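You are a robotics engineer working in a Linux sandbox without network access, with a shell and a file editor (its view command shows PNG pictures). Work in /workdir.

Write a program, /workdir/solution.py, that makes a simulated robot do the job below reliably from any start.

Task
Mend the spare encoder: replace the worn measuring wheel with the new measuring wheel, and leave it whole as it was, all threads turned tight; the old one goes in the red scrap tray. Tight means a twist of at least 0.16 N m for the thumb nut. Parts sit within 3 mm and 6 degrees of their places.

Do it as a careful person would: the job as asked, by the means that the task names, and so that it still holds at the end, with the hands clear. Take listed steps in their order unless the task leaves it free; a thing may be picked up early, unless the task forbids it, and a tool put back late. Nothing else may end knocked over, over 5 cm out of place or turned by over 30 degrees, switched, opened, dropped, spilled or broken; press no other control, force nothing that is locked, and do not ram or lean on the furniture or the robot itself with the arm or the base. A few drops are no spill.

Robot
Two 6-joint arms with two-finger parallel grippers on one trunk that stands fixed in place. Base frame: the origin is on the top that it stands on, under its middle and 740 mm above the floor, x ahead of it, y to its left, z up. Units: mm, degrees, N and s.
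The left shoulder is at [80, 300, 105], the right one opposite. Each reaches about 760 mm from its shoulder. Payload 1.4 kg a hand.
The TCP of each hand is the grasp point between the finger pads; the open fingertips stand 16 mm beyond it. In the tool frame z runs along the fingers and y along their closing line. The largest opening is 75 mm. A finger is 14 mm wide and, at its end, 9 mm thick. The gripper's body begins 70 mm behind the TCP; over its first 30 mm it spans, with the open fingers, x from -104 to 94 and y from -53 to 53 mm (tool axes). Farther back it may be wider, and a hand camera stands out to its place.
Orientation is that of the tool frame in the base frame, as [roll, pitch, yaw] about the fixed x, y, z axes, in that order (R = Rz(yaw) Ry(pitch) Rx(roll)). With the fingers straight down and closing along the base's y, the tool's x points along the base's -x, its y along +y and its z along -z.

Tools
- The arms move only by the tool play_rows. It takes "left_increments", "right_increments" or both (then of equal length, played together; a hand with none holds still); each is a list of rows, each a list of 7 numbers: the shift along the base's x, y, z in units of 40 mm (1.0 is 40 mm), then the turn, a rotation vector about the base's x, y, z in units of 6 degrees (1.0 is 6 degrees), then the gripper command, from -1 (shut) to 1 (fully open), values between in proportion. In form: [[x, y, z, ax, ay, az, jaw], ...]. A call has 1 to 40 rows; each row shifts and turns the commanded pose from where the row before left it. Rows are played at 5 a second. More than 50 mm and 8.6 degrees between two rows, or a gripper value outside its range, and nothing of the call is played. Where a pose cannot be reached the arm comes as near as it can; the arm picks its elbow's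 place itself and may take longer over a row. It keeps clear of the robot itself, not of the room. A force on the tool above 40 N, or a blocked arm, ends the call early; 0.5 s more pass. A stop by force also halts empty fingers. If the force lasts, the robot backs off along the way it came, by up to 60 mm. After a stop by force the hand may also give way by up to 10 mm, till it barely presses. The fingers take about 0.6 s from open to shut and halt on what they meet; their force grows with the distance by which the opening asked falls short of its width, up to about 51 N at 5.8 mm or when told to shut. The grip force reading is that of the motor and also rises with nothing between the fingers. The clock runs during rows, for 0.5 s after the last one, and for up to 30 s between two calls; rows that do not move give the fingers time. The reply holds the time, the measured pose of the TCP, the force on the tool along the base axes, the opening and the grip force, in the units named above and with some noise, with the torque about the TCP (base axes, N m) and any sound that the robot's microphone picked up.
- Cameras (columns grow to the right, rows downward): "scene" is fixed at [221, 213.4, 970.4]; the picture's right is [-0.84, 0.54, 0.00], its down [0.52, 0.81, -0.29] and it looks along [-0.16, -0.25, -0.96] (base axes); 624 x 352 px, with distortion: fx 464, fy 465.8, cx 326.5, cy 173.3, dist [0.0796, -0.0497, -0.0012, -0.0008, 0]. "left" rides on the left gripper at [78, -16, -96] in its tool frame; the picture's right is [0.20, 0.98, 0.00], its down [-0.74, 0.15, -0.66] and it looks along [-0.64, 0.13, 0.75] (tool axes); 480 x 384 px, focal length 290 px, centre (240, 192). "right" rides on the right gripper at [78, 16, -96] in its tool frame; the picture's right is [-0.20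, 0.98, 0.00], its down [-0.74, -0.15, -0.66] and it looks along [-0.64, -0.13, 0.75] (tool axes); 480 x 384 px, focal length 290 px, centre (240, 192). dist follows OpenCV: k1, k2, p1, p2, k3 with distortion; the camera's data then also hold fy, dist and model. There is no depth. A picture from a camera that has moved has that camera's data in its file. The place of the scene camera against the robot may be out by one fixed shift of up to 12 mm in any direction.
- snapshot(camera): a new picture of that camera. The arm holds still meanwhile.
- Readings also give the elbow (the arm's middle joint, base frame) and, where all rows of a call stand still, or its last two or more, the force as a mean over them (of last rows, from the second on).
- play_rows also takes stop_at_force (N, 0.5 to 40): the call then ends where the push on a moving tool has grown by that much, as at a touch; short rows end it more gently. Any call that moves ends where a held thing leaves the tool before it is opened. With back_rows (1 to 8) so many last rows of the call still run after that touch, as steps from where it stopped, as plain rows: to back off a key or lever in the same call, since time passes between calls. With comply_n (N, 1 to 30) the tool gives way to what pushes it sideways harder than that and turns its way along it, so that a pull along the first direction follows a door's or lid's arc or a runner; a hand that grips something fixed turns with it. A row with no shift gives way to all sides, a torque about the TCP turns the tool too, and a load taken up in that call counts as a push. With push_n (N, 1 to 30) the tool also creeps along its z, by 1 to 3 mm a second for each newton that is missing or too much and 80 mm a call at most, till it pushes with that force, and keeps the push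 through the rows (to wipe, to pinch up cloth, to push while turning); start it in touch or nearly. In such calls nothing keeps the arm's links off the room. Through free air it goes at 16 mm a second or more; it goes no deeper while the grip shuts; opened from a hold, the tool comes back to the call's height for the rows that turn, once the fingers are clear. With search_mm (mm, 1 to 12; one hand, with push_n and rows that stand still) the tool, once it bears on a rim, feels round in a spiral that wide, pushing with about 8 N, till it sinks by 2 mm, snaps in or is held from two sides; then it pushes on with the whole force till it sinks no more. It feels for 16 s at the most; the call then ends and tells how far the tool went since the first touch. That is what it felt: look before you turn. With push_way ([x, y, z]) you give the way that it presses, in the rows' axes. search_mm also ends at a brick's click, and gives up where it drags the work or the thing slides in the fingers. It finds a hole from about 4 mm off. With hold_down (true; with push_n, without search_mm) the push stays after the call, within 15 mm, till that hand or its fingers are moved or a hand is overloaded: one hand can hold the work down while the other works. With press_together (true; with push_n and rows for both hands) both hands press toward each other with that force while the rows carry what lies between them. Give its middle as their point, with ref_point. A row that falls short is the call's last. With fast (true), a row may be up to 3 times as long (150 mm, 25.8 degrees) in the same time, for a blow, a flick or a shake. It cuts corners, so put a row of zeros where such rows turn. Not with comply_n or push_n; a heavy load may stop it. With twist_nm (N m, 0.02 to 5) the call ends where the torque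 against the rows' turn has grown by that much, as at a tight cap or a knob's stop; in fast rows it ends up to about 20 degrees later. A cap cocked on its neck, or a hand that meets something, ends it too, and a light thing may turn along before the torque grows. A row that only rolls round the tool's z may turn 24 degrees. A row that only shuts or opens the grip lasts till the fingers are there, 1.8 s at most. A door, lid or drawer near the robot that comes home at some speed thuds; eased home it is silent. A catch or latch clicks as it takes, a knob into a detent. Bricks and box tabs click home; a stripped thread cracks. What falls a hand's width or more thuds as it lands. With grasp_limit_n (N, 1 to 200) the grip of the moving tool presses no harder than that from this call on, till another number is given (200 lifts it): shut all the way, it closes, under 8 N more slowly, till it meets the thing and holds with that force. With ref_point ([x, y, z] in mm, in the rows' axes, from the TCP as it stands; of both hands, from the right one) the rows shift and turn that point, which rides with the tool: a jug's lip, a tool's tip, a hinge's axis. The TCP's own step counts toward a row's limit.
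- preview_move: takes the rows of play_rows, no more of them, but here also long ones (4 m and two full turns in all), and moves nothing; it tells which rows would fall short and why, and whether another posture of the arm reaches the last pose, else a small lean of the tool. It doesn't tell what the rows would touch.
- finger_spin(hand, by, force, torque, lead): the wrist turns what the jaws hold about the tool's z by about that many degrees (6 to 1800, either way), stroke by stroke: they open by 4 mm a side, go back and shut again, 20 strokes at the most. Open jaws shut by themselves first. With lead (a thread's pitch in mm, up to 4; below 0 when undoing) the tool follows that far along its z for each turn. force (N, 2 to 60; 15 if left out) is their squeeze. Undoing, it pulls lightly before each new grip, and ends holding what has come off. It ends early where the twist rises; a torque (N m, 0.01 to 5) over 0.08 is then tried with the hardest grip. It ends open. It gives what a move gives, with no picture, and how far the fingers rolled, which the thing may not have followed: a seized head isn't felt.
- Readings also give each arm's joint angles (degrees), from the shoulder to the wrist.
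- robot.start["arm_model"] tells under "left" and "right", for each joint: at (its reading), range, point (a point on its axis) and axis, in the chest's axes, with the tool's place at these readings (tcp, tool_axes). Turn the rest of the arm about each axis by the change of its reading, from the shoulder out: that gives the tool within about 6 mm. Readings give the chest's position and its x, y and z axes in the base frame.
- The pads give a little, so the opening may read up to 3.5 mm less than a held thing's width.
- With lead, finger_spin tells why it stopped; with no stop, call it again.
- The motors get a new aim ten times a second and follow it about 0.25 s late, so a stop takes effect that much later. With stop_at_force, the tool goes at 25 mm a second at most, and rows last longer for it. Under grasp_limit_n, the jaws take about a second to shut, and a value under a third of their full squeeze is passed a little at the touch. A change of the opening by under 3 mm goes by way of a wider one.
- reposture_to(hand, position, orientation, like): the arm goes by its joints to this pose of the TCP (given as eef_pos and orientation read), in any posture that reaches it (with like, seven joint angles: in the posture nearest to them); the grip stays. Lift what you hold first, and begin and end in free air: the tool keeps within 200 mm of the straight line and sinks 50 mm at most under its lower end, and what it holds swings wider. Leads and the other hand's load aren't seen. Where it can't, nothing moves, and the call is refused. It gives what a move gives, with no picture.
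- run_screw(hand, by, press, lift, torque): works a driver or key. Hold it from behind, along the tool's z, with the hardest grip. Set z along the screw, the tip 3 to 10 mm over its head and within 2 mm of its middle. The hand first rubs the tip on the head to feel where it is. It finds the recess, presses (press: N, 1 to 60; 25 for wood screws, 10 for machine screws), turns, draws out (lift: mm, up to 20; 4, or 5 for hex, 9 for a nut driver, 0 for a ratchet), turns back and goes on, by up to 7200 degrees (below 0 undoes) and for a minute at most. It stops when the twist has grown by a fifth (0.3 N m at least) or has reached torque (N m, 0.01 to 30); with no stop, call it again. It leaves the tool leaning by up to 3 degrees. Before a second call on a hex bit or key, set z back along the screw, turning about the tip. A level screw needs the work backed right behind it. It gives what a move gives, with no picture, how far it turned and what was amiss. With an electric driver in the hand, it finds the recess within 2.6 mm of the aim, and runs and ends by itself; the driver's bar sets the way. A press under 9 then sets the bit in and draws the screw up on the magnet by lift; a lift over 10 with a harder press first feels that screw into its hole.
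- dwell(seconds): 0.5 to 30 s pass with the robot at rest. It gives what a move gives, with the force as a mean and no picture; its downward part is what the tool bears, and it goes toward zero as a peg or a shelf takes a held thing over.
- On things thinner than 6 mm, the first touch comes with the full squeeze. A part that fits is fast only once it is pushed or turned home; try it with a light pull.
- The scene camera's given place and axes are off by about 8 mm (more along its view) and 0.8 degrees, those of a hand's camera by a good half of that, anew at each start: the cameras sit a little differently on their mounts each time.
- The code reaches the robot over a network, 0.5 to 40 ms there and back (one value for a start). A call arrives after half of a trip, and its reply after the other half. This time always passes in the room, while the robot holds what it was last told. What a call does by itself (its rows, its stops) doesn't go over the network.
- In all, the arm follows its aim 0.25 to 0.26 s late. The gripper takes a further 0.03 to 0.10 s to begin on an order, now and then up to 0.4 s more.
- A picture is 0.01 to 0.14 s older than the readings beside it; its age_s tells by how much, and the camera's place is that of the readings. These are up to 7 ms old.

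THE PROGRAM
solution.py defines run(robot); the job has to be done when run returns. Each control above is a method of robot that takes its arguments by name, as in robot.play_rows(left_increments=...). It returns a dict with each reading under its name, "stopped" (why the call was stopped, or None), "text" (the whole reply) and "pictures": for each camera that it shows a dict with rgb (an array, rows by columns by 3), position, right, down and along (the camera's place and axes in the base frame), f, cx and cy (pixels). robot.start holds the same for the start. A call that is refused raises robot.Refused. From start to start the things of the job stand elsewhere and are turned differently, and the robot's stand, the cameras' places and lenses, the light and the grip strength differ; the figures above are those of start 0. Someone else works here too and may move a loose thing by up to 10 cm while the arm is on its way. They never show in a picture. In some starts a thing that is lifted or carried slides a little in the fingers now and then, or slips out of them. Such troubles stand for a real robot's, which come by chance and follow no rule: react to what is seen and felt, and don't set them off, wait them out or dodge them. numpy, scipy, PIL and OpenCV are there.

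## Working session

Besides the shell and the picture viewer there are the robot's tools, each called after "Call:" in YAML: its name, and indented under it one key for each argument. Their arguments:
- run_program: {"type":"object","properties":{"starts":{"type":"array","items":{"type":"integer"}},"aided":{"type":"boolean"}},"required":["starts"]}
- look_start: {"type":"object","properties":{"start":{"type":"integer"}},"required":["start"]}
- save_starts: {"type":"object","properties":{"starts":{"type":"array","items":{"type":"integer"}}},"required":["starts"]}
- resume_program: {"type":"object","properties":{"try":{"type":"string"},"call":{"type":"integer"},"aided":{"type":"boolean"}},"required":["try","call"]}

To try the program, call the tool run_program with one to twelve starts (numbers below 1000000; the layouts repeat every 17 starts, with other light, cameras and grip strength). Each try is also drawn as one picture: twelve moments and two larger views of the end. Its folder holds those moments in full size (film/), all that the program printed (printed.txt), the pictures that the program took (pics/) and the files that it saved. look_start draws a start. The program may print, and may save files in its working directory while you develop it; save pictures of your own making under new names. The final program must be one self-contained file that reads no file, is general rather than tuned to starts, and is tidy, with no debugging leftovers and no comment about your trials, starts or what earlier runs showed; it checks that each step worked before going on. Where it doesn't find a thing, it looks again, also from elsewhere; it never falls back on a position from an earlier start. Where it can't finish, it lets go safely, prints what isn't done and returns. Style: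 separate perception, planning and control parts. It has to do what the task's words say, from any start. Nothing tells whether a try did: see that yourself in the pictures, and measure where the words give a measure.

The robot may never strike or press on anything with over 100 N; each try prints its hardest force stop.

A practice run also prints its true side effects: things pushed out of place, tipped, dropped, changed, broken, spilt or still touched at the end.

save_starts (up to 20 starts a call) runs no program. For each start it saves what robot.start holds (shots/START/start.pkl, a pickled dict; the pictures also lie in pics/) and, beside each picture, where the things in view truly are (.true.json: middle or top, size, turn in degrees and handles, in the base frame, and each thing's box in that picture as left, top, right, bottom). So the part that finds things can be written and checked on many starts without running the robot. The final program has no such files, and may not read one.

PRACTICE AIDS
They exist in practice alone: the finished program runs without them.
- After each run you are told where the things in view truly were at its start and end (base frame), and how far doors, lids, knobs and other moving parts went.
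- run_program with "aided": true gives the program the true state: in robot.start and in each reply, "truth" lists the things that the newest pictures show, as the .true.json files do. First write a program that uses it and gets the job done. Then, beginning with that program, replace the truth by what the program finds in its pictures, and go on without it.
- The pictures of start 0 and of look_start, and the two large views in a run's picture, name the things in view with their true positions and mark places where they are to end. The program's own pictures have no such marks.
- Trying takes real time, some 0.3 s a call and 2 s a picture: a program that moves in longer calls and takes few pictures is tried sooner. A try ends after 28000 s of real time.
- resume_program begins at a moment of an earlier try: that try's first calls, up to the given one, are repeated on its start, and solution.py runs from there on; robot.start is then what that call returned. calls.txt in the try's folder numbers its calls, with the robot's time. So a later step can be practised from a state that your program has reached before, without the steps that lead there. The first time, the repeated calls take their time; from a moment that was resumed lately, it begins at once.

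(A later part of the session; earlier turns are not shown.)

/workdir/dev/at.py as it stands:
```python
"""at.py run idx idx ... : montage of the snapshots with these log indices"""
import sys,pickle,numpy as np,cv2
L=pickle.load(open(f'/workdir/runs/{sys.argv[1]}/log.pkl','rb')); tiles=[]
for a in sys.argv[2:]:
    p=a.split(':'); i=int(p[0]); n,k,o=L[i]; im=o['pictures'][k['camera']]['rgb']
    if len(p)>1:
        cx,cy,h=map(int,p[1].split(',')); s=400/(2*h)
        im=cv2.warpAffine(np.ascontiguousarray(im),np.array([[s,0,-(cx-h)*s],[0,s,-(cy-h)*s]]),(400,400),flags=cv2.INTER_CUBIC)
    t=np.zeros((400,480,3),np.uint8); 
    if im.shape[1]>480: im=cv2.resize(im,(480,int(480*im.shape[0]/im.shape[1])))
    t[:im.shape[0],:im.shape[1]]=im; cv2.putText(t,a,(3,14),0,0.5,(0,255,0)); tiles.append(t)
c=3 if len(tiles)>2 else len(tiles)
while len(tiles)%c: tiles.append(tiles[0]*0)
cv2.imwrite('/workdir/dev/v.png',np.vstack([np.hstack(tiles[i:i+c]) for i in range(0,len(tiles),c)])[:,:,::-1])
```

```bash
cd /workdir && for s in 110 111 117 119; do echo "=== $s"; n=$(grep -n "slipped out" runs/019_start$s/trace.txt | head -1 | cut -d: -f1); sed -n "$((n-14)),$((n+6))p" runs/019_start$s/trace.txt | cut -c1-330; done
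```

```text
=== 110
171 _steer<lower<reach_for_seated<lift_off<take<scra t265.5 r d[ 0.5  0.  -4.6  0.1 -0.2  0. ] p[118.7, 32.9, 124.1] o[176.4, 10.2, -124.5] F[-0.6, -2.7, 0.3] Mz0.01 w40.0 g0.0 
172 look<sight_encoder<reach_for_seated<lift_off<tak right new m [25, 147, 12] y-57 t0; clamp [257, 76, 5] y-73 t0; thumb [204, 147, 11] y-17 t0; worn  [130, 30, 78] y-90 t0
## fix [13.8  7.2 -9.2 -3.7 -1.6  4.4] 0.89 105
173 _steer<lower<lower_round<reach_for_seated<lift_o t266.6 r d[ 1.1  1.6 -6.  -0.  -0.3 -0.3] p[121.2, 34.7, 118.2] o[177.0, 10.8, -125.0] F[-0.7, 0.3, 1.8] Mz0.03 w40.0 g0.0 
174 _steer<lower<lower_round<reach_for_seated<lift_o t267.3 r d[-0.6  0.4 -6.  -0.1  0.3  0.1] p[120.8, 35.5, 112.3] o[177.0, 10.7, -125.0] F[0.2, 2.6, 2.1] Mz0.01 w40.0 g0.0 
175 _steer<lower<lower_round<reach_for_seated<lift_o t268.0 r d[-0.3 -0.2 -6.  -0.1  0.2  0.1] p[120.5, 36.0, 105.8] o[177.0, 10.5, -124.9] F[0.0, -0.6, 2.0] Mz0.01 w40.0 g0.1 
176 _steer<lower<lower_round<reach_for_seated<lift_o t268.7 r d[-0.1 -0.5 -0.7  0.   0.1  0. ] p[120.8, 35.3, 103.7] o[176.9, 10.3, -125.0] F[-1.0, 2.2, 2.6] Mz-0.05 w40.0 g0.6 
## miss [-0.5 -0.1  1.4  0.1  0.2  0.1] 0.0
177 grip<grasp<lift_off<take<scrap<persist t269.6 r d[ 0.   0.   0.   0.  -0.1 -0. ] p[119.7, 36.0, 103.8] o[176.5, 10.3, -125.0] F[-1.5, 1.2, 2.4] Mz-0.01 w20.4 g56.5 
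178 rise<lift_clear<lift_off<take<scrap<persist t272.4 r d[ 0.   0.  62.2  0.  -0.1 -0. ] p[120.1, 32.6, 162.1] o[176.6, 10.1, -125.0] F[-0.2, -4.8, -4.6] Mz0.02 w20.4 g55.9 
179 reaches<<genexpr><route<hover_over<put_in_tray<s every row is in reach
## hover worn wheel [ 250.2 -109.     4. ] heading 0 lean 8 gap 67
180 reaches<<genexpr><route<go<hover_over<put_in_tra every row is in reach
181 travel<go<hover_over<put_in_tray<scrap<persist t274.7 r d[ 113.8 -151.6  -35.9    0.7   -1.1  -13.7] p[212.3, -64.5, 137.3] o[177.6, 10.4, -134.3] F[-1.9, -4.7, -2.9] Mz0.07 w0.2 g42.5 heard: thud | stopped in row 9 (right hand): the held thing left the tool; the commanded pose is now the measured one
## Setback: the worn wheel slipped out of the fingers.
182 reaches<<genexpr><route<go<visit_encoder<locate< every row is in reach
183 travel<go<visit_encoder<locate<persist t276.8 r d[-91.3 100.9  31.9   4.1  -3.9  44. ] p[123.1, 37.2, 170.6] o[179.1, 16.0, -90.3] F[-1.1, -6.6, -5.8] Mz-0.05 w0.2 g43.1 
184 look<sight_encoder<visit_encoder<locate<persist right new m [25, 147, 12] y-57 t0; clamp [257, 76, 5] y-73 t0; thumb [204, 147, 11] y-17 t0; worn  [194, -15, 20] y-83 t16
## fix [ 15.8   9.5 -10.4  -3.3  -2.1   4. ] 0.91 71
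## spindle worn wheel [-0.3 -0.4  2.3  0.2 -0.   0. ] 0.17 8
## spot worn wheel [-80.4 233.    0. ]
=== 111
135 _steer<lower<reach_for_seated<lift_off<take<take t302.4 l d[-1.1 -1.1 -2.2 -0.6  0.4 -0.3] p[133.0, 28.5, 128.3] o[179.2, 0.6, 120.4] F[0.5, -6.3, 2.6] Mz0.07 w45.2 g0.2 
136 look<sight_encoder<reach_for_seated<lift_off<tak left new m [191, 211, 12] y-37 t0; clamp [130, 30, 95] y-90 t0; thumb [245, 109, 11] y2 t0; worn  [130, 30, 78] y-90 t0
## fix [  6.5 -27.3  -3.3   0.3   0.8   0.1] 0.98 123
137 _steer<lower<lower_round<reach_for_seated<lift_o t303.5 l d[-0.3  0.5 -6.  -0.1  0.1 -0.3] p[132.9, 28.3, 121.9] o[179.3, 0.6, 120.1] F[-0.1, -2.1, 3.1] Mz0.11 w45.2 g0.1 
138 _steer<lower<lower_round<reach_for_seated<lift_o t304.2 l d[-0.3  0.7 -6.  -0.1  0.1 -0.1] p[132.7, 29.0, 115.8] o[179.2, 0.5, 120.1] F[-0.3, -4.3, 2.4] Mz0.02 w45.2 g0.0 
139 _steer<lower<lower_round<reach_for_seated<lift_o t304.9 l d[-0.1  0.2 -5.2 -0.2  0.1 -0.1] p[132.8, 28.9, 109.4] o[179.3, 0.6, 119.9] F[-0.5, -2.9, 1.6] Mz0.05 w45.2 g0.1 
## miss [-0.3  0.4  1.2 -0.1  0.1  0. ] 0.0
140 grip<grasp<lift_off<take<take_off<persist t306.0 l d[ 0.  0.  0. -0.  0. -0.] p[132.7, 29.0, 109.0] o[179.4, 0.5, 119.7] F[0.5, -3.3, 1.4] Mz0.02 w27.7 g57.5 
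141 rise<lift_clear<lift_off<take<take_off<persist t307.6 l d[ 0.   0.  27.3 -0.   0.  -0. ] p[133.2, 29.4, 131.3] o[179.4, 0.4, 119.7] F[-2.1, 1.0, -1.6] Mz0.05 w26.8 g57.3 
142 rise<lift_clear<lift_off<take<take_off<persist t308.3 l d[ 0.  0.  5. -0.  0. -0.] p[132.9, 29.5, 136.8] o[179.4, 0.4, 119.7] F[-1.0, 1.1, -2.4] Mz0.05 w26.8 g56.6 
143 reaches<<genexpr><route<hover_over<lay_aside<tak every row is in reach
## hover washer [276.  -8.   0.] heading 0 lean 0 gap 43
144 reaches<<genexpr><route<go<hover_over<lay_aside< every row is in reach
145 travel<go<hover_over<lay_aside<take_off<persist t310.7 l d[ 140.2   -6.5 -101.9    2.8   -1.8    7.6] p[246.4, 19.4, 98.7] o[177.3, -1.0, 126.2] F[2.7, -4.2, 1.1] Mz-0.03 w0.0 g37.3 heard: thud | stopped in row 10 (left hand): the held thing left the tool; the commanded pose is now the measured one
## Setback: the washer slipped out of the fingers.
146 reaches<<genexpr><route<go<visit_encoder<locate< every row is in reach
147 travel<go<visit_encoder<locate<persist t313.0 l d[-113.9    9.9   64.6  -12.4   -6.    -6.6] p[134.8, 25.0, 166.6] o[179.7, 13.4, 119.5] F[2.3, -2.7, 2.0] Mz-0.05 w0.0 g38.1 
148 look<sight_encoder<visit_encoder<locate<persist left new m [191, 211, 12] y-37 t0; clamp [218, 15, 14] y-102 t90; thumb [245, 109, 11] y2 t0; worn  [130, 30, 78] y-90 t0
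## fix [  6.5 -27.1  -3.6   0.4   1.   -0.2] 0.98 85
## spindle washer [-0.1 -0.2  2.4  0.  -0.  -0. ] 0.04 2
## spot washer [233.5 -15.7   0. ]
=== 117
204 look<sight_on_table<take_from_table<take<fit<per left new m [101, 147, 12] y-67 t0; clamp [281, 95, 5] y-65 t0; thumb [212, 152, 11] y-3 t0; worn  [229, -175, 16] y-111 t0
## table new wheel [ 98.  135.3  -1.8] [0.2 0.3] 0.9 75
205 _steer<lower<lower_round<take_from_table<take<fi t300.4 l d[-0.4  0.  -6.  -0.3  0.2 -0.5] p[101.4, 149.4, 41.7] o[179.7, 7.2, 160.6] F[0.6, -2.4, 3.3] Mz-0.02 w39.8 g0.1 
206 _steer<lower<lower_round<take_from_table<take<fi t301.2 l d[-0.2 -0.  -6.   0.   0.2  0.1] p[101.8, 149.4, 35.7] o[179.7, 6.9, 160.9] F[-1.7, -1.0, 1.7] Mz0.06 w39.8 g0.0 
207 _steer<lower<lower_round<take_from_table<take<fi t301.9 l d[-0.5 -0.  -4.6 -0.1 -0.  -0.1] p[101.7, 149.2, 31.4] o[179.7, 6.9, 160.9] F[-2.3, -0.6, 2.9] Mz0.08 w39.8 g0.1 
## miss [-0.6  0.2 -0.3 -0.1 -0.  -0.2] 0.0
208 grip<grasp<take_from_table<take<fit<persist t303.0 l d[ 0.  0.  0.  0. -0. -0.] p[101.1, 149.1, 31.1] o[179.9, 7.0, 160.6] F[1.1, 0.7, 1.5] Mz0.02 w20.6 g50.9 
209 rise<take_from_table<take<fit<persist t304.1 l d[ 0.   0.  24.1  0.  -0.  -0. ] p[100.2, 152.8, 49.7] o[179.3, 6.5, 160.6] F[-0.9, 0.0, -3.8] Mz0.04 w20.6 g50.5 
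210 rise<take_from_table<take<fit<persist t304.8 l d[ 0.   0.   2.4  0.  -0.  -0. ] p[100.0, 152.6, 51.7] o[179.3, 6.5, 160.5] F[1.2, -0.2, -2.7] Mz0.01 w20.6 g50.7 
211 look<take_from_table<take<fit<persist left new m [100, 150, 33] y-50 t2; clamp [281, 95, 5] y-65 t0; thumb [212, 152, 11] y-3 t0; worn  [229, -175, 16] y-111 t0
## held new wheel 0.83 59 [ 3.   0.2 29.4] [-7.6 -0.5]
## bore in hand -1.6 12.2
212 reaches<<genexpr><route<go<bring_over_stud<slide every row is in reach
213 travel<go<bring_over_stud<slide_on<fit<persist t307.4 l d[  29.8 -116.2  100.1   -1.1   -0.2  -39.4] p[128.3, 36.0, 156.5] o[-178.9, 7.3, 121.7] F[-0.8, 3.0, -1.5] Mz0.07 w0.0 g39.5 
## Setback: the new wheel slipped out of the fingers.
214 reaches<<genexpr><route<go<visit_encoder<locate< every row is in reach
215 travel<go<visit_encoder<locate<persist t308.4 l d[ 0.5 -0.8  0.4 -3.6 -2.5  0.8] p[125.2, 37.0, 155.5] o[-178.3, 8.0, 122.0] F[-1.3, 4.7, -4.0] Mz0.03 w0.0 g39.3 stopped in row 3 (left hand): the held thing left the tool; the commanded pose is now the measured one
## Setback: the left arm did not get through (stopped in row 3 (left hand): the held thing left the tool; the commanded pose is now the measured one).
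216 reaches<<genexpr><route<go<visit_encoder<locate< every row is in reach
217 travel<go<visit_encoder<locate<persist t310.6 l d[  7.2  -2.5   7.5  -2.8  -2.  -30.1] p[135.2, 33.6, 160.4] o[-179.5, 10.7, 92.3] F[1.7, -3.1, 0.9] Mz0.08 w0.0 g39.1 
218 look<sight_encoder<visit_encoder<locate<persist left new m [246, 196, 12] y-46 t0; clamp [281, 95, 5] y-65 t0; thumb [208, 144, 11] y-15 t0; worn  [229, -175, 16] y-111 t0
=== 119
272 look<sight_on_table<take_from_table<take<fit<per left new m [130, 30, 78] y-32 t0; clamp [270, 28, 5] y-81 t0; thumb [239, 116, 11] y-27 t0; worn  [249, -167, 16] y-115 t0
## table washer [271.5  17.8   1.8] [0.5 0. ] 0.9 43
273 _steer<lower<lower_round<take_from_table<take<fi t364.9 l d[-2.2 -1.9 -6.   0.2  0.2 -0.2] p[267.7, 29.4, 36.4] o[-178.8, 1.3, 127.8] F[4.4, -3.8, 2.3] Mz0.0 w44.6 g0.0 
274 _steer<lower<lower_round<take_from_table<take<fi t365.6 l d[-1.6 -0.3 -6.   0.1  0.1 -0. ] p[266.3, 29.4, 29.6] o[-178.8, 0.7, 127.6] F[-2.6, 3.1, 1.0] Mz-0.02 w44.6 g0.1 
275 _steer<lower<lower_round<take_from_table<take<fi t366.4 l d[-0.6 -0.3 -6.  -0.2 -0.1  0.1] p[265.6, 27.8, 24.6] o[-178.7, 1.0, 127.5] F[3.4, -2.8, 3.4] Mz0.02 w44.6 g0.1 
276 _steer<lower<lower_round<take_from_table<take<fi t367.1 l d[-0.1  0.8 -5.3 -0.  -0.   0.2] p[265.3, 29.2, 19.0] o[-178.8, 1.0, 127.5] F[-0.1, 0.0, 2.7] Mz0.0 w44.6 g0.0 
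## miss [ 0.2 -0.2  3.8 -0.1  0.   0.2] 0.0
277 grip<grasp<take_from_table<take<fit<persist t368.2 l d[ 0.  0.  0.  0.  0. -0.] p[265.7, 29.1, 18.3] o[-178.9, 1.1, 127.5] F[-1.2, 1.7, 1.9] Mz0.02 w26.6 g50.9 
278 rise<take_from_table<take<fit<persist t369.6 l d[ 0.   0.  33.6  0.   0.  -0. ] p[262.6, 33.3, 37.6] o[-178.9, -0.9, 127.4] F[0.0, 0.2, -2.5] Mz-0.05 w26.6 g50.6 
279 rise<take_from_table<take<fit<persist t370.3 l d[ 0.   0.   6.2  0.   0.  -0. ] p[263.1, 32.5, 43.9] o[-178.9, -0.7, 127.4] F[1.3, 0.4, -3.7] Mz-0.05 w26.6 g51.4 
280 look<take_from_table<take<fit<persist left new m [130, 30, 78] y-32 t0; clamp [268, 30, 29] y-77 t2; thumb [239, 116, 11] y-27 t0; worn  [249, -167, 16] y-115 t0
## held washer 0.93 26 [-2.6 -0.6 12.7] [ 0.7 -0.3]
281 reaches<<genexpr><route<go<bring_over_stud<slide every row is in reach
282 travel<go<bring_over_stud<slide_on<fit<persist t372.9 l d[-129.7    7.9   88.5    0.    -0.2  -21.7] p[134.6, 38.4, 140.6] o[-178.7, -0.3, 106.1] F[-0.6, 0.9, -1.8] Mz0.01 w0.0 g39.9 stopped in row 9 (left hand): the held thing left the tool; the commanded pose is now the measured one
## Setback: the washer slipped out of the fingers.
283 rise<withdraw<free_hand<persist t373.8 l d[ 0.   0.  10.1 -0.  -0.   0. ] p[135.1, 37.8, 151.2] o[-178.7, 0.1, 106.1] F[-0.9, 2.5, -2.7] Mz-0.04 w0.0 g39.4 
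284 reaches<<genexpr><route<go<visit_encoder<locate< every row is in reach
285 travel<go<visit_encoder<locate<persist t375.4 l d[ -3.7  -7.2  13.  -12.3  -4.4  14.1] p[131.7, 30.0, 162.8] o[-178.1, 12.3, 120.2] F[2.5, -3.3, 3.0] Mz-0.03 w0.0 g39.6 
286 look<sight_encoder<visit_encoder<locate<persist left new m [130, 30, 78] y-32 t0; clamp [213, 10, 5] y-98 t180; thumb [239, 116, 11] y-27 t0; worn  [249, -167, 16] y-115 t0
## fix [  6.9 -10.6  -3.5   1.3  -0.8  -0.1] 0.83 91
## spindle washer [ 0.  -0.  13.2  0.   0.   0. ] 0.02 1
```

```bash
cd /workdir && s=104; n=$(grep -n "Setback" runs/019_start$s/trace.txt | head -1 | cut -d: -f1); sed -n "$((n-8)),\$p" runs/019_start$s/trace.txt | grep -v "reaches<" | cut -c1-260 | head -60; grep "reaches<" runs/019_start$s/trace.txt | tail -3 | cut -c1-300
```

```text
204 travel<go<go_to_rest<use<take_from_table<take<fi t308.6 r d[  81.3 -176.1   53.7   -5.8    7.1  -45.7] p[316.4, -277.7, 126.9] o[179.3, -2.8, -175.1] F[-3.7, 0.0, -1.9] Mz0.02 w39.8 g0.1 
## hover new wheel [168.4 154.4   0. ] heading -45 lean 8 gap 36
207 travel<go<hover_over<take_from_table<take<fit<pe t312.9 l d[-132.9 -139.9  -63.1   -9.2   -1.7  -91.3] p[178.8, 192.6, 72.8] o[-178.8, 4.5, 90.6] F[2.7, -1.0, 2.3] Mz0.06 w39.6 g0.0 
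208 look<sight_on_table<take_from_table<take<fit<per left new m [154, 277, 12] y-58 t0; clamp [309, 34, 5] y-75 t0; thumb [257, 101, 11] y-1 t0; worn  [231, -98, 16] y-104 t0
## table new wheel [168.4 154.4   0. ] [0. 0.] 0.0 0
## spot new wheel None
## Setback: the new wheel is not where it was.
210 travel<go<visit_encoder<locate<persist t315.7 l d[ -41.4 -150.8   80.1   -3.3   -3.7   32.5] p[134.7, 42.4, 149.7] o[179.1, 9.3, 122.1] F[0.0, 4.3, -3.6] Mz-0.06 w39.6 g0.0 
211 look<sight_encoder<visit_encoder<locate<persist left new m [154, 277, 12] y-58 t0; clamp [309, 34, 5] y-75 t0; thumb [257, 101, 11] y-1 t0; worn  [231, -98, 16] y-104 t0
## fix [-13.6 -35.1   1.3  -3.2  -0.1  -0.7] 0.98 87
## spindle new wheel [ 0.2 -0.2 13.   0.1  0.   0. ] 0.17 15
## spot new wheel [  61.6 -236.4    0. ]
213 travel<go<go_to_rest<use<take_from_table<take<fi t323.3 l d[174.5 289.7 -19.8   1.7  14.6  59. ] p[308.2, 329.9, 130.5] o[179.3, -4.8, -178.2] F[-4.4, -0.8, -1.8] Mz0.04 w39.6 g0.0 
## Setback: what looks like the new wheel lies out of reach.
495 travel<go<visit_encoder<locate<persist t339.3 l d[-174.3 -290.7   17.    -3.2  -11.6  -88. ] p[137.4, 41.6, 147.9] o[179.4, 8.9, 94.2] F[-0.2, 3.0, -2.0] Mz-0.02 w39.6 g0.0 
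496 look<sight_encoder<visit_encoder<locate<persist left new m [154, 277, 12] y-58 t0; clamp [309, 34, 5] y-75 t0; thumb [257, 101, 11] y-1 t0; worn  [231, -98, 16] y-104 t0
## fix [-13.  -35.7   0.3  -3.2  -0.1  -0.7] 0.93 80
## spindle new wheel [ 0.5  0.5 -1.8 -0.3 -0.1  0. ] 0.22 18
## spot new wheel [ -81.5 -165.7    0. ]
498 travel<go<go_to_rest<use<take_from_table<take<fi t347.6 l d[173.8 291.3 -16.    3.2  12.1  88. ] p[308.2, 330.9, 129.8] o[179.9, -4.7, -178.8] F[-4.8, -0.3, -1.9] Mz-0.02 w39.6 g0.0 
## hover new wheel [ -81.5 -165.7    0. ] heading -30 lean 22 gap 36
589 travel<go<hover_over<take_from_table<take<fit<pe t357.2 r d[-385.5  126.8  -45.9   17.3  -11.5   96.3] p[-68.2, -151.0, 83.9] o[-179.7, 20.1, -78.7] F[0.0, 2.2, 1.9] Mz0.04 w39.8 g0.0 
590 look<sight_on_table<take_from_table<take<fit<per right new m [154, 277, 12] y-58 t0; clamp [309, 34, 5] y-75 t0; thumb [257, 101, 11] y-1 t0; worn  [231, -98, 16] y-104 t0
## table new wheel [ -93.4 -183.6   -1.4] [ 0.1 -0.4] 0.09 3
## spot new wheel None
## Setback: the new wheel is not where it was.
## Setback: the right arm did not get through (no way found).
## Setback: the right arm did not get through (no way found).
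## Setback: the right arm did not get through (no way found).
## Setback: the right arm did not get through (no way found).
## Setback: the right arm did not get through (no way found).
## Stopped: it failed 8 times.  Not done: fit the new wheel; refit the washer; tighten the thumb nut
628 travel<go<go_to_rest<clear_off t364.2 r d[ 385.5 -126.8   45.9  -17.4   11.6  -96.2] p[315.8, -278.0, 126.6] o[179.3, -2.6, -175.6] F[-3.8, 0.0, -2.4] Mz-0.04 w39.8 g0.1 
## real time 707
625 reaches<<genexpr><route<go<visit_encoder<locate< right hand would fall short: row 6, 7, 8, 9, 10, 11, 12, 13, 14 (row 6: the arm would meet the robot's body; short by 4.0 mm and 0.0 degrees; another posture of the arm reaches the last pose)
626 reaches<<genexpr><route<go<go_to_rest<clear_off right hand would fall short: row 3, 4, 5, 6, 7, 8, 9, 10, 11, 12, 13, 14, 15, 16, 17, 18, 19 (row 3: the arm would meet the robot's body; short by 21.0 mm and 5.0 degrees; another posture of the arm r
627 reaches<<genexpr><route<go<go_to_rest<clear_off every row is in reach
```

```bash
cd /workdir && s=115; n=$(grep -n "Setback" runs/019_start$s/trace.txt | head -1 | cut -d: -f1); sed -n "$((n-75)),$((n+3))p" runs/019_start$s/trace.txt | cut -c1-250 
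```

```text
326 reaches<<genexpr><route<go<hover_over<take_from_ every row is in reach
327 travel<go<hover_over<take_from_table<take<fit<pe t348.8 l d[ -1.    2.3 -10.3   0.   -0.    0.2] p[266.7, 85.4, 55.2] o[-178.5, -2.4, 133.9] F[-1.5, -0.7, 1.8] Mz0.05 w45.4 g0.1 
328 _steer<lower<take_from_table<take<fit<persist t349.6 l d[  1.    2.6 -12.    0.    0.8   0.4] p[267.4, 88.6, 42.4] o[-177.8, -3.1, 134.3] F[2.3, -4.3, 2.5] Mz0.11 w45.4 g0.0 
329 _steer<lower<take_from_table<take<fit<persist t350.3 l d[ 0.5  0.4 -6.1  0.   0.1  0.1] p[268.2, 87.8, 36.3] o[-177.9, -3.4, 134.3] F[-0.4, -0.4, 2.1] Mz0.05 w45.4 g0.3 
330 look<sight_on_table<take_from_table<take<fit<per left new m [130, 30, 78] y29 t0; clamp [265, 79, 5] y-75 t0; thumb [218, 157, 11] y-25 t0; worn  [232, -106, 16] y-103 t0
## table washer [240.1  63.3   0.7] [-0.  -0.3] 0.96 46
331 _steer<lower<lower_round<take_from_table<take<fi t351.1 l d[-0.6  0.4 -6.  -0.2 -0.   0.1] p[267.0, 88.7, 30.1] o[-177.9, -3.4, 134.3] F[-0.7, 0.5, 1.0] Mz-0.03 w45.4 g0.0 
332 _steer<lower<lower_round<take_from_table<take<fi t351.8 l d[ 0.3 -0.2 -6.  -0.2 -0.   0.1] p[267.7, 88.8, 24.5] o[-177.7, -3.1, 134.6] F[-0.9, -1.4, 1.3] Mz0.02 w45.4 g0.0 
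333 _steer<lower<lower_round<take_from_table<take<fi t352.6 l d[-0.2 -0.3 -6.   0.1  0.  -0.1] p[266.8, 88.6, 18.5] o[-177.7, -3.1, 134.5] F[-2.8, 4.0, 2.1] Mz-0.05 w45.0 g0.0 
334 _steer<lower<lower_round<take_from_table<take<fi t353.3 l d[ 0.4 -0.1 -1.7  0.1  0.  -0. ] p[267.2, 89.0, 18.5] o[-177.6, -3.1, 134.6] F[-0.4, -0.7, 4.5] Mz0.01 w45.0 g0.1 
335 _steer<lower<lower_round<take_from_table<take<fi t354.0 l d[ 0.1 -0.4 -2.   0.1 -0.  -0.1] p[267.0, 88.8, 18.4] o[-177.6, -3.1, 134.5] F[0.6, -0.9, 5.1] Mz-0.01 w45.0 g0.1 
336 _steer<lower<lower_round<take_from_table<take<fi t354.7 l d[ 0.   0.  -2.   0.5 -0.  -0. ] p[266.7, 88.5, 18.4] o[-177.7, -3.3, 134.5] F[-1.7, 1.3, 7.6] Mz-0.04 w45.0 g0.1 
337 _steer<lower<lower_round<take_from_table<take<fi t355.5 l d[ 0.   0.  -2.   0.5 -0.  -0. ] p[266.4, 87.9, 18.6] o[-177.7, -3.5, 134.3] F[-0.9, 3.1, 5.6] Mz-0.08 w45.0 g0.1 
## miss [ 1.   0.5  1.7 -0.8 -0.2  0.1] 7.8
338 relax<ease_off<lower_round<take_from_table<take< t356.2 l d[ 0.   0.   8.8  0.5 -0.  -0. ] p[266.3, 88.8, 18.8] o[-177.8, -3.6, 134.3] F[-3.5, 5.4, 0.2] Mz-0.06 w45.4 g0.3 
339 ease_off<lower_round<take_from_table<take<fit<pe t356.9 l d[ 0.   0.   1.5  0.5 -0.  -0. ] p[266.3, 88.7, 19.1] o[-177.9, -4.4, 134.3] F[-2.8, 3.4, 0.9] Mz-0.05 w45.5 g0.1 
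340 ease_off<lower_round<take_from_table<take<fit<pe t357.6 l d[ 0.   0.   1.5  0.5 -0.  -0. ] p[266.5, 88.6, 19.8] o[-178.4, -5.1, 134.3] F[-5.5, 5.3, -0.5] Mz-0.03 w45.5 g0.0 
341 ease_off<lower_round<take_from_table<take<fit<pe t358.4 l d[ 0.   0.   1.5  0.5 -0.  -0. ] p[266.4, 88.5, 20.1] o[-178.9, -5.1, 134.3] F[-2.8, 3.2, -0.9] Mz-0.03 w45.5 g0.0 
342 grip<grasp<take_from_table<take<fit<persist t359.3 l d[ 0.   0.   0.   0.5 -0.  -0. ] p[266.3, 88.6, 20.2] o[-179.3, -5.4, 134.4] F[-2.7, 3.6, -0.1] Mz-0.04 w27.8 g51.9 
343 rise<take_from_table<take<fit<persist t360.4 l d[ 0.   0.  21.1  0.5 -0.  -0. ] p[265.5, 90.4, 35.4] o[-179.7, -7.1, 134.4] F[-0.8, 1.2, -3.1] Mz-0.07 w27.8 g52.2 
344 rise<take_from_table<take<fit<persist t361.2 l d[ 0.   0.   5.9  0.5 -0.  -0. ] p[265.8, 90.1, 40.2] o[180.0, -7.3, 134.4] F[1.6, 2.1, -2.2] Mz-0.1 w26.9 g51.6 
345 rise<take_from_table<take<fit<persist t362.0 l d[ 0.   0.   1.1  0.5 -0.  -0. ] p[266.2, 90.2, 43.0] o[179.8, -7.4, 134.4] F[0.0, 0.6, -2.7] Mz-0.06 w26.9 g51.4 
346 look<take_from_table<take<fit<persist left new m [130, 30, 78] y29 t0; clamp [266, 81, 27] y-67 t3; thumb [218, 157, 11] y-25 t0; worn  [232, -106, 16] y-103 t0
## held washer 1.0 28 [-1.1 -0.1 15.2] [2.5 1.9]
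347 reaches<<genexpr><route<go<bring_over_stud<slide every row is in reach
348 travel<go<bring_over_stud<slide_on<fit<persist t364.4 l d[-129.6  -46.9   90.5   -1.9    0.4  -27.7] p[140.7, 41.4, 134.9] o[-179.7, -6.2, 106.8] F[2.8, -4.6, 1.6] Mz-0.02 w26.9 g52.2 
349 look<sight_encoder<bring_over_stud<slide_on<fit< left new m [130, 30, 78] y29 t0; clamp [133, 26, 117] y-94 t2; thumb [218, 157, 11] y-25 t0; worn  [232, -106, 16] y-103 t0
## held washer 0.96 27 [-1.  -0.1 14.9] [3.1 1.1]
## fix [-25.4 -25.4  -6.7  -2.   -3.5  -0.1] 0.97 137
350 look<sight_encoder<bring_over_stud<slide_on<fit< left new m [130, 30, 78] y29 t0; clamp [133, 26, 117] y-94 t2; thumb [218, 157, 11] y-25 t0; worn  [232, -106, 16] y-103 t0
## held washer 0.93 26 [-1.  -0.  14.8] [3.1 0.5]
## fix [-25.4 -25.3  -6.7  -2.   -3.5  -0.2] 0.99 138
## miss [-2.1  3.4  1.7 -0.7  1.9 -0. ]
351 _steer<settle<bring_over_stud<slide_on<fit<persi t366.4 l d[-1.7  2.7  1.3 -0.2  1.2  0.1] p[138.2, 42.2, 135.9] o[-178.7, -6.2, 106.8] F[2.0, -4.4, 2.2] Mz0.01 w26.9 g52.0 
352 _steer<settle<bring_over_stud<slide_on<fit<persi t367.2 l d[ 0.3  2.1  0.5  0.   0.5 -0. ] p[138.3, 43.5, 136.4] o[-178.5, -6.2, 106.8] F[2.3, -8.0, 0.4] Mz0.01 w26.9 g51.9 
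353 _steer<settle<bring_over_stud<slide_on<fit<persi t367.9 l d[ 0.2  1.1  0.1  0.1  0.3 -0. ] p[137.8, 44.9, 136.4] o[-178.5, -6.3, 106.8] F[1.1, -5.3, 2.0] Mz0.03 w26.9 g52.1 
354 _steer<lower<slide_on<fit<persist t368.6 l d[ 0.4 -0.  -4.   0.2  0.1 -0. ] p[136.9, 46.9, 134.1] o[-178.2, -6.9, 106.7] F[-1.2, -2.0, 0.4] Mz0.08 w26.9 g52.2 
355 _steer<lower<slide_on<fit<persist t369.3 l d[ 0.8 -1.  -4.  -0.1 -0.1  0. ] p[137.0, 46.3, 132.9] o[-178.2, -6.8, 106.8] F[0.1, -3.2, 2.8] Mz0.04 w26.9 g51.6 
356 _steer<lower<slide_on<fit<persist t370.1 l d[ 0.8 -0.7 -4.  -0.  -0.1 -0. ] p[137.2, 46.0, 132.7] o[-178.1, -6.6, 106.8] F[1.7, -8.5, 6.3] Mz0.05 w26.9 g51.4 
357 _steer<lower<slide_on<fit<persist t370.8 l d[ 0.7 -0.6 -4.   0.1 -0.1 -0. ] p[137.2, 46.2, 132.3] o[-178.1, -5.9, 106.8] F[0.1, -5.2, 8.5] Mz0.05 w26.9 g52.0 
358 _steer<lower<slide_on<fit<persist t371.5 l d[ 0.7 -0.7 -4.   0.4 -0.  -0. ] p[137.2, 46.1, 132.1] o[-178.1, -5.9, 106.6] F[-1.2, -1.2, 7.6] Mz0.04 w26.9 g52.1 
359 _steer<lower<slide_on<fit<persist t372.2 l d[ 0.   0.  -4.   0.4 -0.2 -0. ] p[137.1, 46.0, 132.0] o[-178.2, -5.8, 106.6] F[-0.5, -4.3, 11.5] Mz-0.02 w26.9 g52.5 
## gap 20.4 [ 1.5 -1.2  4.6  0.1  0.5  0.1]
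360 wiggle<slide_on<fit<persist t377.8 l d[ 0.  -0.  -0.   0.4 -0.1 -0.3] p[137.7, 47.1, 132.1] o[-178.6, -5.9, 105.7] F[0.8, -0.2, 10.8] Mz-0.06 w26.9 g51.9 
361 _steer<lower<slide_on<fit<persist t378.5 l d[ 0.4 -1.1 -4.   0.3  0.2  0.5] p[137.3, 46.9, 131.9] o[-178.6, -5.9, 106.1] F[-1.6, 1.1, 11.3] Mz-0.09 w26.9 g52.5 
362 _steer<lower<slide_on<fit<persist t379.2 l d[ 0.6 -1.  -4.   0.3  0.2  0.3] p[137.4, 46.8, 131.8] o[-178.6, -5.9, 106.1] F[-1.5, -2.0, 15.9] Mz-0.1 w26.9 g51.7 
363 _steer<lower<slide_on<fit<persist t379.9 l d[ 0.6 -1.  -4.   0.3  0.2  0.3] p[137.2, 46.7, 131.4] o[-178.4, -6.1, 106.6] F[-2.2, 3.6, 14.6] Mz-0.11 w26.8 g51.6 
364 _steer<lower<slide_on<fit<persist t380.6 l d[ 0.7 -0.9 -4.   0.3  0.1  0.1] p[137.2, 46.7, 131.2] o[-178.4, -6.1, 106.7] F[-2.7, -0.1, 18.4] Mz-0.15 w26.8 g51.8 
365 _steer<lower<slide_on<fit<persist t381.4 l d[ 0.   0.  -4.   0.4 -0.2 -0. ] p[137.3, 46.7, 131.0] o[-178.6, -6.2, 107.0] F[-1.5, -0.9, 20.7] Mz-0.11 w26.8 g51.9 
## gap 19.4 [ 1.3 -1.9  5.6 -0.4  0.8 -0.3]
366 wiggle<slide_on<fit<persist t386.9 l d[-0.   0.  -0.   0.3 -0.1 -0.3] p[136.4, 48.4, 130.6] o[-178.2, -7.8, 106.6] F[1.0, -1.3, 21.3] Mz-0.22 w26.8 g51.9 
367 _steer<lower<slide_on<fit<persist t387.6 l d[ 1.1 -1.8 -4.  -0.5 -0.3  0.1] p[136.7, 48.8, 129.7] o[-178.3, -7.4, 107.1] F[0.0, -2.6, 23.2] Mz-0.14 w26.8 g52.2 
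368 _steer<lower<slide_on<fit<persist t388.3 l d[ 0.9 -2.  -4.  -0.3 -0.2 -0.2] p[136.4, 49.1, 129.2] o[-178.3, -7.5, 107.1] F[0.5, -1.7, 24.8] Mz-0.11 w26.8 g51.7 
369 _steer<lower<slide_on<fit<persist t389.1 l d[ 1.1 -2.1 -4.  -0.4 -0.2 -0.2] p[136.0, 49.7, 128.4] o[-178.3, -7.7, 107.1] F[1.2, -1.4, 26.4] Mz-0.05 w26.8 g52.0 
370 _steer<lower<slide_on<fit<persist t389.8 l d[ 0.7 -2.4 -4.  -0.5 -0.2 -0.2] p[135.7, 49.9, 127.9] o[-178.3, -7.7, 107.1] F[0.3, -1.9, 28.1] Mz-0.05 w26.8 g52.6 
371 _steer<lower<slide_on<fit<persist t390.5 l d[ 0.   0.  -4.   0.4 -0.2 -0. ] p[135.5, 49.9, 127.1] o[-178.4, -7.8, 107.1] F[-0.8, -0.8, 30.1] Mz-0.03 w26.8 g51.8 
## gap 15.5 [ 3.1 -5.1  9.5 -1.8  0.1 -0.4]
372 wiggle<slide_on<fit<persist t396.1 l d[ 0.   0.   0.   0.3 -0.  -0.3] p[136.1, 50.9, 125.8] o[-178.9, -8.1, 106.1] F[-0.4, -1.5, 29.8] Mz-0.13 w26.8 g51.7 
373 _steer<lower<slide_on<fit<persist t396.8 l d[ 0.  -0.3 -4.  -0.8  0.   0.3] p[135.6, 50.9, 124.3] o[-179.0, -7.7, 106.6] F[-0.9, -1.3, 31.4] Mz-0.08 w26.8 g52.2 
374 _steer<lower<slide_on<fit<persist t397.5 l d[ 0.   0.  -4.  -0.6  0.1  0.1] p[135.6, 51.2, 123.5] o[-178.9, -6.8, 106.7] F[-1.7, 1.7, 32.8] Mz-0.16 w26.8 g51.6 
375 _steer<lower<slide_on<fit<persist t398.2 l d[ 0.   0.  -4.  -0.2  0.2  0. ] p[135.4, 51.5, 121.9] o[-178.9, -6.9, 106.7] F[-0.6, -2.1, 33.8] Mz-0.08 w26.8 g52.1 
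376 _steer<lower<slide_on<fit<persist t398.9 l d[ 0.   0.  -4.  -0.2  0.2  0. ] p[135.0, 52.2, 118.8] o[-178.6, -7.1, 106.9] F[-2.6, -0.1, 33.5] Mz-0.13 w26.8 g52.3 
377 _steer<lower<slide_on<fit<persist t399.7 l d[ 0.   0.  -4.  -0.2  0.  -0.1] p[134.4, 52.5, 115.5] o[-178.5, -6.7, 106.9] F[-1.8, -0.9, 34.7] Mz-0.16 w26.9 g51.5 
378 _steer<lower<slide_on<fit<persist t400.4 l d[ 0.   0.  -4.  -0.   0.  -0.1] p[134.4, 52.6, 111.7] o[-178.5, -6.8, 106.9] F[-2.0, 0.7, 33.6] Mz-0.09 w26.9 g52.1 
379 _steer<lower<slide_on<fit<persist t401.4 l d[ 0.   0.  -4.  -0.1  0.  -0.1] p[132.0, 62.0, 101.7] o[-178.3, -9.7, 106.5] F[-0.1, 0.8, 2.2] Mz-0.07 w26.7 g52.1 stops so far: 1, the hardest at 44 N | stopped in row 1 (left hand): the force on the t
## gap -9.9 [  6.6 -17.2  34.9  -3.7  -0.5   0.1]
380 grip<release<let_go_on_spindle<slide_on<fit<pers t402.3 l d[ 0.   0.   0.   0.4 -0.3 -0. ] p[132.2, 61.4, 101.2] o[-178.5, -9.6, 106.7] F[0.0, 1.0, 2.9] Mz-0.02 w44.8 g0.0 stops so far: 1, the hardest at 44 N
381 rise<withdraw<let_go_on_spindle<slide_on<fit<per t404.2 l d[ 0.   0.  52.   0.4 -0.3 -0. ] p[132.9, 61.2, 136.5] o[-178.7, -10.4, 106.7] F[-0.7, 4.1, -3.2] Mz-0.02 w44.8 g0.0 left hand out of reach, approached as far as the arm can: row 7 (row 7:
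382 reaches<<genexpr><route<go<visit_encoder<let_go_ left hand would fall short: row 1 (row 1: joint 4 at its end (1 is at the shoulder); short by 16.0 mm and 1.0 degrees; another posture of the arm reaches the last pose)
383 reaches<<genexpr><route<go<visit_encoder<let_go_ left hand would fall short: row 1 (row 1: joint 4 at its end (1 is at the shoulder); short by 16.0 mm and 1.0 degrees; another posture of the arm reaches the last pose)
384 reaches<<genexpr><route<go<visit_encoder<let_go_ left hand would fall short: row 1 (row 1: joint 4 at its end (1 is at the shoulder); short by 16.0 mm and 1.0 degrees; another posture of the arm reaches the last pose)
385 reaches<<genexpr><route<go<visit_encoder<let_go_ left hand would fall short: row 1 (row 1: joint 4 at its end (1 is at the shoulder); short by 16.0 mm and 1.0 degrees; another posture of the arm reaches the last pose)
386 reaches<<genexpr><route<go<visit_encoder<let_go_ left hand would fall short: row 1 (row 1: joint 4 at its end (1 is at the shoulder); short by 16.0 mm and 1.0 degrees; another posture of the arm reaches the last pose)
387 reaches<<genexpr><route<go<visit_encoder<let_go_ left hand would fall short: row 1 (row 1: joint 4 at its end (1 is at the shoulder); short by 16.0 mm and 1.0 degrees; another posture of the arm reaches the last pose)
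388 reaches<<genexpr><route<go<visit_encoder<let_go_ left hand would fall short: row 1 (row 1: joint 4 at its end (1 is at the shoulder); short by 16.0 mm and 1.0 degrees; another posture of the arm reaches the last pose)
## Setback: the left arm did not get through (no way found).
389 rise<withdraw<free_hand<persist t405.1 l d[ 0.   0.  17.2  0.4 -0.3 -0. ] p[132.8, 61.2, 136.8] o[-178.7, -10.4, 106.7] F[-0.3, 3.5, -2.7] Mz-0.06 w44.8 g0.2 left hand out of reach, approached as far as the arm can: row 1 (row 1: joint 4 at its e
390 reaches<<genexpr><route<go<visit_encoder<locate< left hand would fall short: row 1 (row 1: joint 4 at its end (1 is at the shoulder); short by 15.0 mm and 1.0 degrees; another posture of the arm reaches the last pose)
391 reaches<<genexpr><route<go<visit_encoder<locate< left hand would fall short: row 1 (row 1: joint 4 at its end (1 is at the shoulder); short by 15.0 mm and 1.0 degrees; another posture of the arm reaches the last pose)
```

```bash
cd /workdir && grep -l "search_mm" -r runs/*/calls.txt src_v1 dev 2>/dev/null | head; for d in runs/018_* runs/019_*; do echo "$d: $(grep -h '^## gap\|^## nut at' $d/trace.txt | awk '{ if ($2=="gap") printf "%s ", $3; else printf "n "}')"; done; s=114; n=$(grep -n "Setback" runs/019_start$s/trace.txt | head -1 | cut -d: -f1); sed -n "$((n-42)),$((n+3))p" runs/019_start$s/trace.txt | cut -c1-200
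```

```text
runs/018_start100: -0.9 21.7 1.6 1.5 n n 
runs/018_start101: 
runs/018_start104: 
runs/018_start106: -0.7 21.7 1.7 1.8 n n 
runs/018_start107: -0.1 21.3 1.9 1.9 n n 
runs/018_start110: 
runs/018_start111: 
runs/018_start112: -0.4 22.7 2.3 2.4 n n 
runs/018_start113: -0.5 
runs/018_start12: -1.1 22.6 2.5 2.5 n n 
runs/018_start6: -0.5 1.6 1.6 n n 
runs/018_start7: 
runs/019_start101: -0.0 0.0 n n 
runs/019_start104: 
runs/019_start110: 
runs/019_start111: -0.2 
runs/019_start113: -0.5 0.4 n n 
runs/019_start114: -1.3 22.4 22.1 22.1 21.8 23.3 2.8 2.8 n n 
runs/019_start115: -0.9 20.4 19.4 15.5 -9.9 
runs/019_start116: -0.3 2.2 2.2 n n 
runs/019_start117: -0.4 -1.1 n n 
runs/019_start118: -0.2 0.5 n n 
runs/019_start119: -0.5 21.6 1.9 1.8 n n 
runs/019_start7: -0.7 23.8 3.0 3.0 n n 
## table washer [277.9  79.1   1.2] [ 0.3 -0.3] 0.83 40
259 reaches<<genexpr><route<hover_over<take_from_tab every row is in reach
## hover washer [277.9  79.1   1.2] heading 0 lean 0 gap 45
260 reaches<<genexpr><route<go<hover_over<take_from_ every row is in reach
261 travel<go<hover_over<take_from_table<take<fit<pe t368.5 l d[-2.6  4.2 -8.8 -0.  -0.   0.1] p[249.0, 69.2, 56.0] o[-175.1, 2.6, 132.0] F[1.6, -6.0, 2.4] Mz0.12 w44.6 g0.1 
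262 _steer<lower<take_from_table<take<fit<persist t369.3 l d[  3.2   1.4 -12.    0.8   0.2   0.9] p[251.1, 69.6, 45.0] o[-175.3, 2.0, 132.6] F[1.4, -2.1, 2.6] Mz-0.07 w44.6 g0.1 
263 _steer<lower<take_from_table<take<fit<persist t370.0 l d[ 1.7  1.2 -5.2  0.4  0.   0.4] p[252.5, 71.8, 39.3] o[-175.2, 1.6, 133.0] F[-4.2, 2.2, 0.0] Mz-0.01 w44.6 g0.0 
264 look<sight_on_table<take_from_table<take<fit<per left new m [130, 30, 78] y-151 t0; clamp [261, 68, 5] y-78 t0; thumb [214, 148, 11] y-5 t0; worn  [202, -120, 16] y-100 t0
## table washer [277.4  79.7   0.1] [ 0.7 -0.8] 0.94 45
265 _steer<lower<lower_round<take_from_table<take<fi t370.8 l d[ 0.3  0.  -6.   0.2 -0.2  0.1] p[253.8, 71.6, 33.7] o[-175.5, 1.5, 133.0] F[-0.1, -1.9, 2.6] Mz-0.01 w44.6 g0.1 
266 _steer<lower<lower_round<take_from_table<take<fi t371.5 l d[-0.6  0.1 -6.   0.  -0.1  0.1] p[253.6, 71.7, 28.5] o[-175.5, 1.5, 133.0] F[-0.4, -0.1, 2.5] Mz-0.05 w44.6 g0.1 
267 _steer<lower<lower_round<take_from_table<take<fi t372.2 l d[-0.5  0.1 -6.   0.  -0.1  0.1] p[253.3, 73.0, 20.2] o[-175.8, 1.9, 133.0] F[0.2, -1.6, 1.9] Mz-0.05 w44.6 g0.0 
268 _steer<lower<lower_round<take_from_table<take<fi t373.0 l d[-0.2 -0.8 -2.1  0.1  0.2  0.1] p[252.1, 73.7, 17.4] o[-175.8, 1.2, 133.5] F[-2.2, 2.3, 1.3] Mz-0.1 w44.5 g0.0 
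## miss [ 0.9 -1.9  4.2 -0.1  0.3 -0.3] 0.0
269 grip<grasp<take_from_table<take<fit<persist t374.4 l d[ 0.   0.   0.  -0.2 -0.3  0. ] p[252.9, 73.6, 17.5] o[-175.9, 1.3, 133.5] F[1.6, -0.6, 2.3] Mz-0.02 w26.8 g50.5 
270 rise<take_from_table<take<fit<persist t375.5 l d[ 0.   0.  25.2 -0.2 -0.3  0. ] p[250.4, 76.1, 33.9] o[-176.1, 0.7, 133.5] F[0.8, 0.1, -3.3] Mz-0.03 w26.8 g50.9 
271 rise<take_from_table<take<fit<persist t376.2 l d[ 0.   0.   8.7 -0.2 -0.3  0. ] p[249.8, 76.0, 40.4] o[-176.1, 0.6, 133.5] F[0.3, 0.3, -4.4] Mz-0.05 w26.8 g50.5 
272 rise<take_from_table<take<fit<persist t377.0 l d[ 0.   0.   2.2 -0.2 -0.3  0. ] p[250.9, 75.0, 44.9] o[-176.2, 1.4, 133.6] F[1.1, -1.8, -1.4] Mz-0.05 w26.8 g51.2 
273 look<take_from_table<take<fit<persist left new m [130, 30, 78] y-151 t0; clamp [261, 71, 32] y-78 t1; thumb [214, 148, 11] y-5 t0; worn  [202, -120, 16] y-100 t0
## held washer 1.0 28 [-2.7 -0.8 12.1] [-0.4 -0.3]
274 reaches<<genexpr><route<go<bring_over_stud<slide every row is in reach
275 travel<go<bring_over_stud<slide_on<fit<persist t379.4 l d[-135.7  -38.3   84.7   -1.3    1.2  -29.2] p[119.0, 35.2, 133.6] o[-175.0, 2.0, 105.4] F[0.2, -0.2, -0.7] Mz-0.02 w26.8 g50.2 
276 look<sight_encoder<bring_over_stud<slide_on<fit< left new m [130, 30, 78] y-151 t0; clamp [128, 27, 119] y-106 t1; thumb [214, 148, 11] y-5 t0; worn  [202, -120, 16] y-100 t0
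## held washer 0.85 23 [-3.  -1.  12.6] [-1.9 -0.4]
## fix [24.4  7.3 -3.9  1.4 -3.5 -4. ] 0.86 117
277 _steer<lower<bring_over_stud<slide_on<fit<persis t380.8 l d[ 2.1  0.7 -2.3 -0.5 -0.8  0. ] p[119.6, 34.8, 131.6] o[-175.1, 2.4, 105.4] F[-0.1, -0.4, 0.0] Mz0.08 w26.8 g50.8 
278 look<sight_encoder<bring_over_stud<slide_on<fit< left new m [130, 30, 78] y-151 t0; clamp [128, 26, 118] y-106 t1; thumb [214, 148, 11] y-5 t0; worn  [202, -120, 16] y-100 t0
## held washer 0.93 25 [-2.8 -1.1 12.5] [-2.5 -0.2]
## fix [23.8  7.9 -3.8  1.4 -3.5 -4.1] 0.87 117
## miss [ 3.1  0.8 -0.4 -0.5 -1.1  0. ]
279 _steer<settle<bring_over_stud<slide_on<fit<persi t382.3 l d[ 2.5  0.6 -0.3 -0.6 -1.1  0.1] p[121.2, 35.8, 130.9] o[-175.8, 3.5, 105.3] F[1.1, -4.6, 1.3] Mz0.01 w26.8 g51.0 
280 _steer<settle<bring_over_stud<slide_on<fit<persi t383.0 l d[ 1.2 -0.2  0.3  0.1 -0.3  0.1] p[122.5, 36.0, 130.5] o[-176.3, 3.5, 105.3] F[1.4, -1.9, -0.1] Mz0.04 w26.8 g51.0 
281 _steer<lower<slide_on<fit<persist t383.7 l d[ 0.1 -0.2 -4.  -0.1 -0.   0.1] p[122.6, 35.3, 129.0] o[-176.3, 3.7, 105.3] F[1.7, -4.2, 3.2] Mz0.07 w26.8 g51.1 
282 _steer<lower<slide_on<fit<persist t384.4 l d[ 0.   0.1 -4.  -0.  -0.   0.1] p[122.5, 35.4, 128.8] o[-176.2, 4.1, 105.3] F[1.2, -4.5, 5.9] Mz0.06 w26.8 g50.9 
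283 _steer<lower<slide_on<fit<persist t385.2 l d[ 0.   0.  -4.  -0.3 -0.2  0. ] p[122.3, 35.7, 128.5] o[-176.2, 5.3, 105.3] F[1.2, -3.5, 6.6] Mz0.01 w26.8 g51.1 
## gap 22.4 [ 0.4 -0.1  2.7  2.1  0.5  0.2]
284 wiggle<slide_on<fit<persist t390.7 l d[-0.   0.  -0.  -0.3 -0.  -0.3] p[123.7, 37.7, 128.2] o[-177.0, 5.7, 104.2] F[-0.6, 1.7, 3.3] Mz-0.09 w26.8 g50.9 
## gap 22.1 [-1.  -2.1  3.   2.3  1.3  1.3]
285 wiggle<slide_on<fit<persist t396.2 l d[-0.   0.   0.  -0.3 -0.  -0.3] p[123.2, 38.2, 128.2] o[-176.9, 5.9, 104.1] F[0.0, 0.3, 3.6] Mz-0.07 w26.8 g50.6 
## gap 22.1 [-0.5 -2.6  3.   2.5  1.2  1.4]
286 wiggle<slide_on<fit<persist t401.8 l d[-0.   0.  -0.  -0.3 -0.  -0.3] p[123.8, 38.6, 127.8] o[-177.0, 6.2, 104.4] F[0.2, -0.5, 5.2] Mz-0.08 w26.8 g50.8 
## gap 21.8 [-1.1 -3.   3.4  2.8  1.4  1.1]
## Setback: the washer does not go down the spindle.
287 rise<withdraw<free_hand<persist t402.9 l d[ 0.   0.  18.7 -0.3 -0.2  0. ] p[123.6, 37.6, 140.1] o[-177.0, 6.2, 104.4] F[-1.8, 4.7, -3.4] Mz-0.07 w26.8 g50.5 
288 rise<withdraw<free_hand<persist t403.6 l d[ 0.   0.   2.7 -0.3 -0.2  0. ] p[123.5, 37.9, 142.8] o[-177.0, 6.2, 104.4] F[-1.1, 4.7, -4.0] Mz-0.07 w26.8 g50.8 
289 reaches<<genexpr><route<hover_over<lay_aside<fre every row is in reach
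```

```bash
cd /workdir && python3 dev/at.py 019_start104 1 208 211 496 590 && for s in 101 7; do grep -n -B8 "slid in" runs/019_start$s/trace.txt | grep -v reaches | cut -c1-220; done
```

```text
421-## held thumb nut 0.85 28 [-0.7  0.  21.4] [-0.8  0.2]
422-## fix [ 1.4 35.8 -1.7  2.1  0.6 -1.3] 0.95 152
423-334 _steer<lower<bring_over_stud<start_thread<screw_ t446.2 l d[ 0.2  1.  -4.   1.1 -0.3  0. ] p[125.5, 17.8, 144.6] o[-177.8, 1.9, 166.6] F[0.1, 2.0, -1.6] Mz-0.05 w32.1 g55.2 
424-335 _steer<lower<bring_over_stud<start_thread<screw_ t446.9 l d[ 0.1  1.1 -4.   0.4 -0.1  0.1] p[125.4, 18.1, 142.8] o[-177.8, 1.9, 166.6] F[1.3, -0.4, 3.2] Mz-0.02 w32.1 g55.2 
425-336 _steer<lower<bring_over_stud<start_thread<screw_ t447.6 l d[ 0.   0.  -4.   0.  -0.1  0. ] p[125.9, 18.7, 138.1] o[-178.2, 1.9, 167.0] F[0.8, -0.4, 0.5] Mz-0.03 w32.1 g55.0 
426-337 look<sight_encoder<bring_over_stud<start_thread< left new m [130, 30, 78] y29 t0; clamp [130, 30, 95] y-68 t0; thumb [131, 29, 125] y28 t1; worn  [182, -169, 16] y-147 t0
427-## held thumb nut 0.9 27 [-9.2 -0.7 16.7] [37.3 -0.1]
428-## fix [ 1.3 35.8 -1.5  2.1  0.6 -1.4] 0.95 148
429:## Setback: the thumb nut has slid in the fingers.
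279-## held new wheel 0.9 63 [ 4.9  0.  29.6] [-8.2 -0. ]
280-## bore in hand 13.4 9.3
282-230 travel<go<bring_over_stud<slide_on<fit<persist t320.1 l d[ 107.1 -135.3   93.8    0.2    5.   107.4] p[123.4, 16.4, 154.1] o[-177.1, 11.7, 131.0] F[-0.7, 3.1, -2.9] Mz-0.06 w20.8 g51.3 
283-231 look<sight_encoder<bring_over_stud<slide_on<fit< left new m [129, 29, 127] y42 t19; clamp [256, 85, 5] y-78 t0; thumb [189, 150, 11] y-31 t0; worn  [206, -132, 16] y-101 t0
284-## held new wheel 0.97 60 [-1.1  1.1 31.2] [11.3 -2.9]
285-## bore in hand -28.1 3.6
286-## fix [-10.6  16.3  -7.1   3.3   2.8   0.2] 0.92 72
287:## Setback: the new wheel has slid in the fingers.
```

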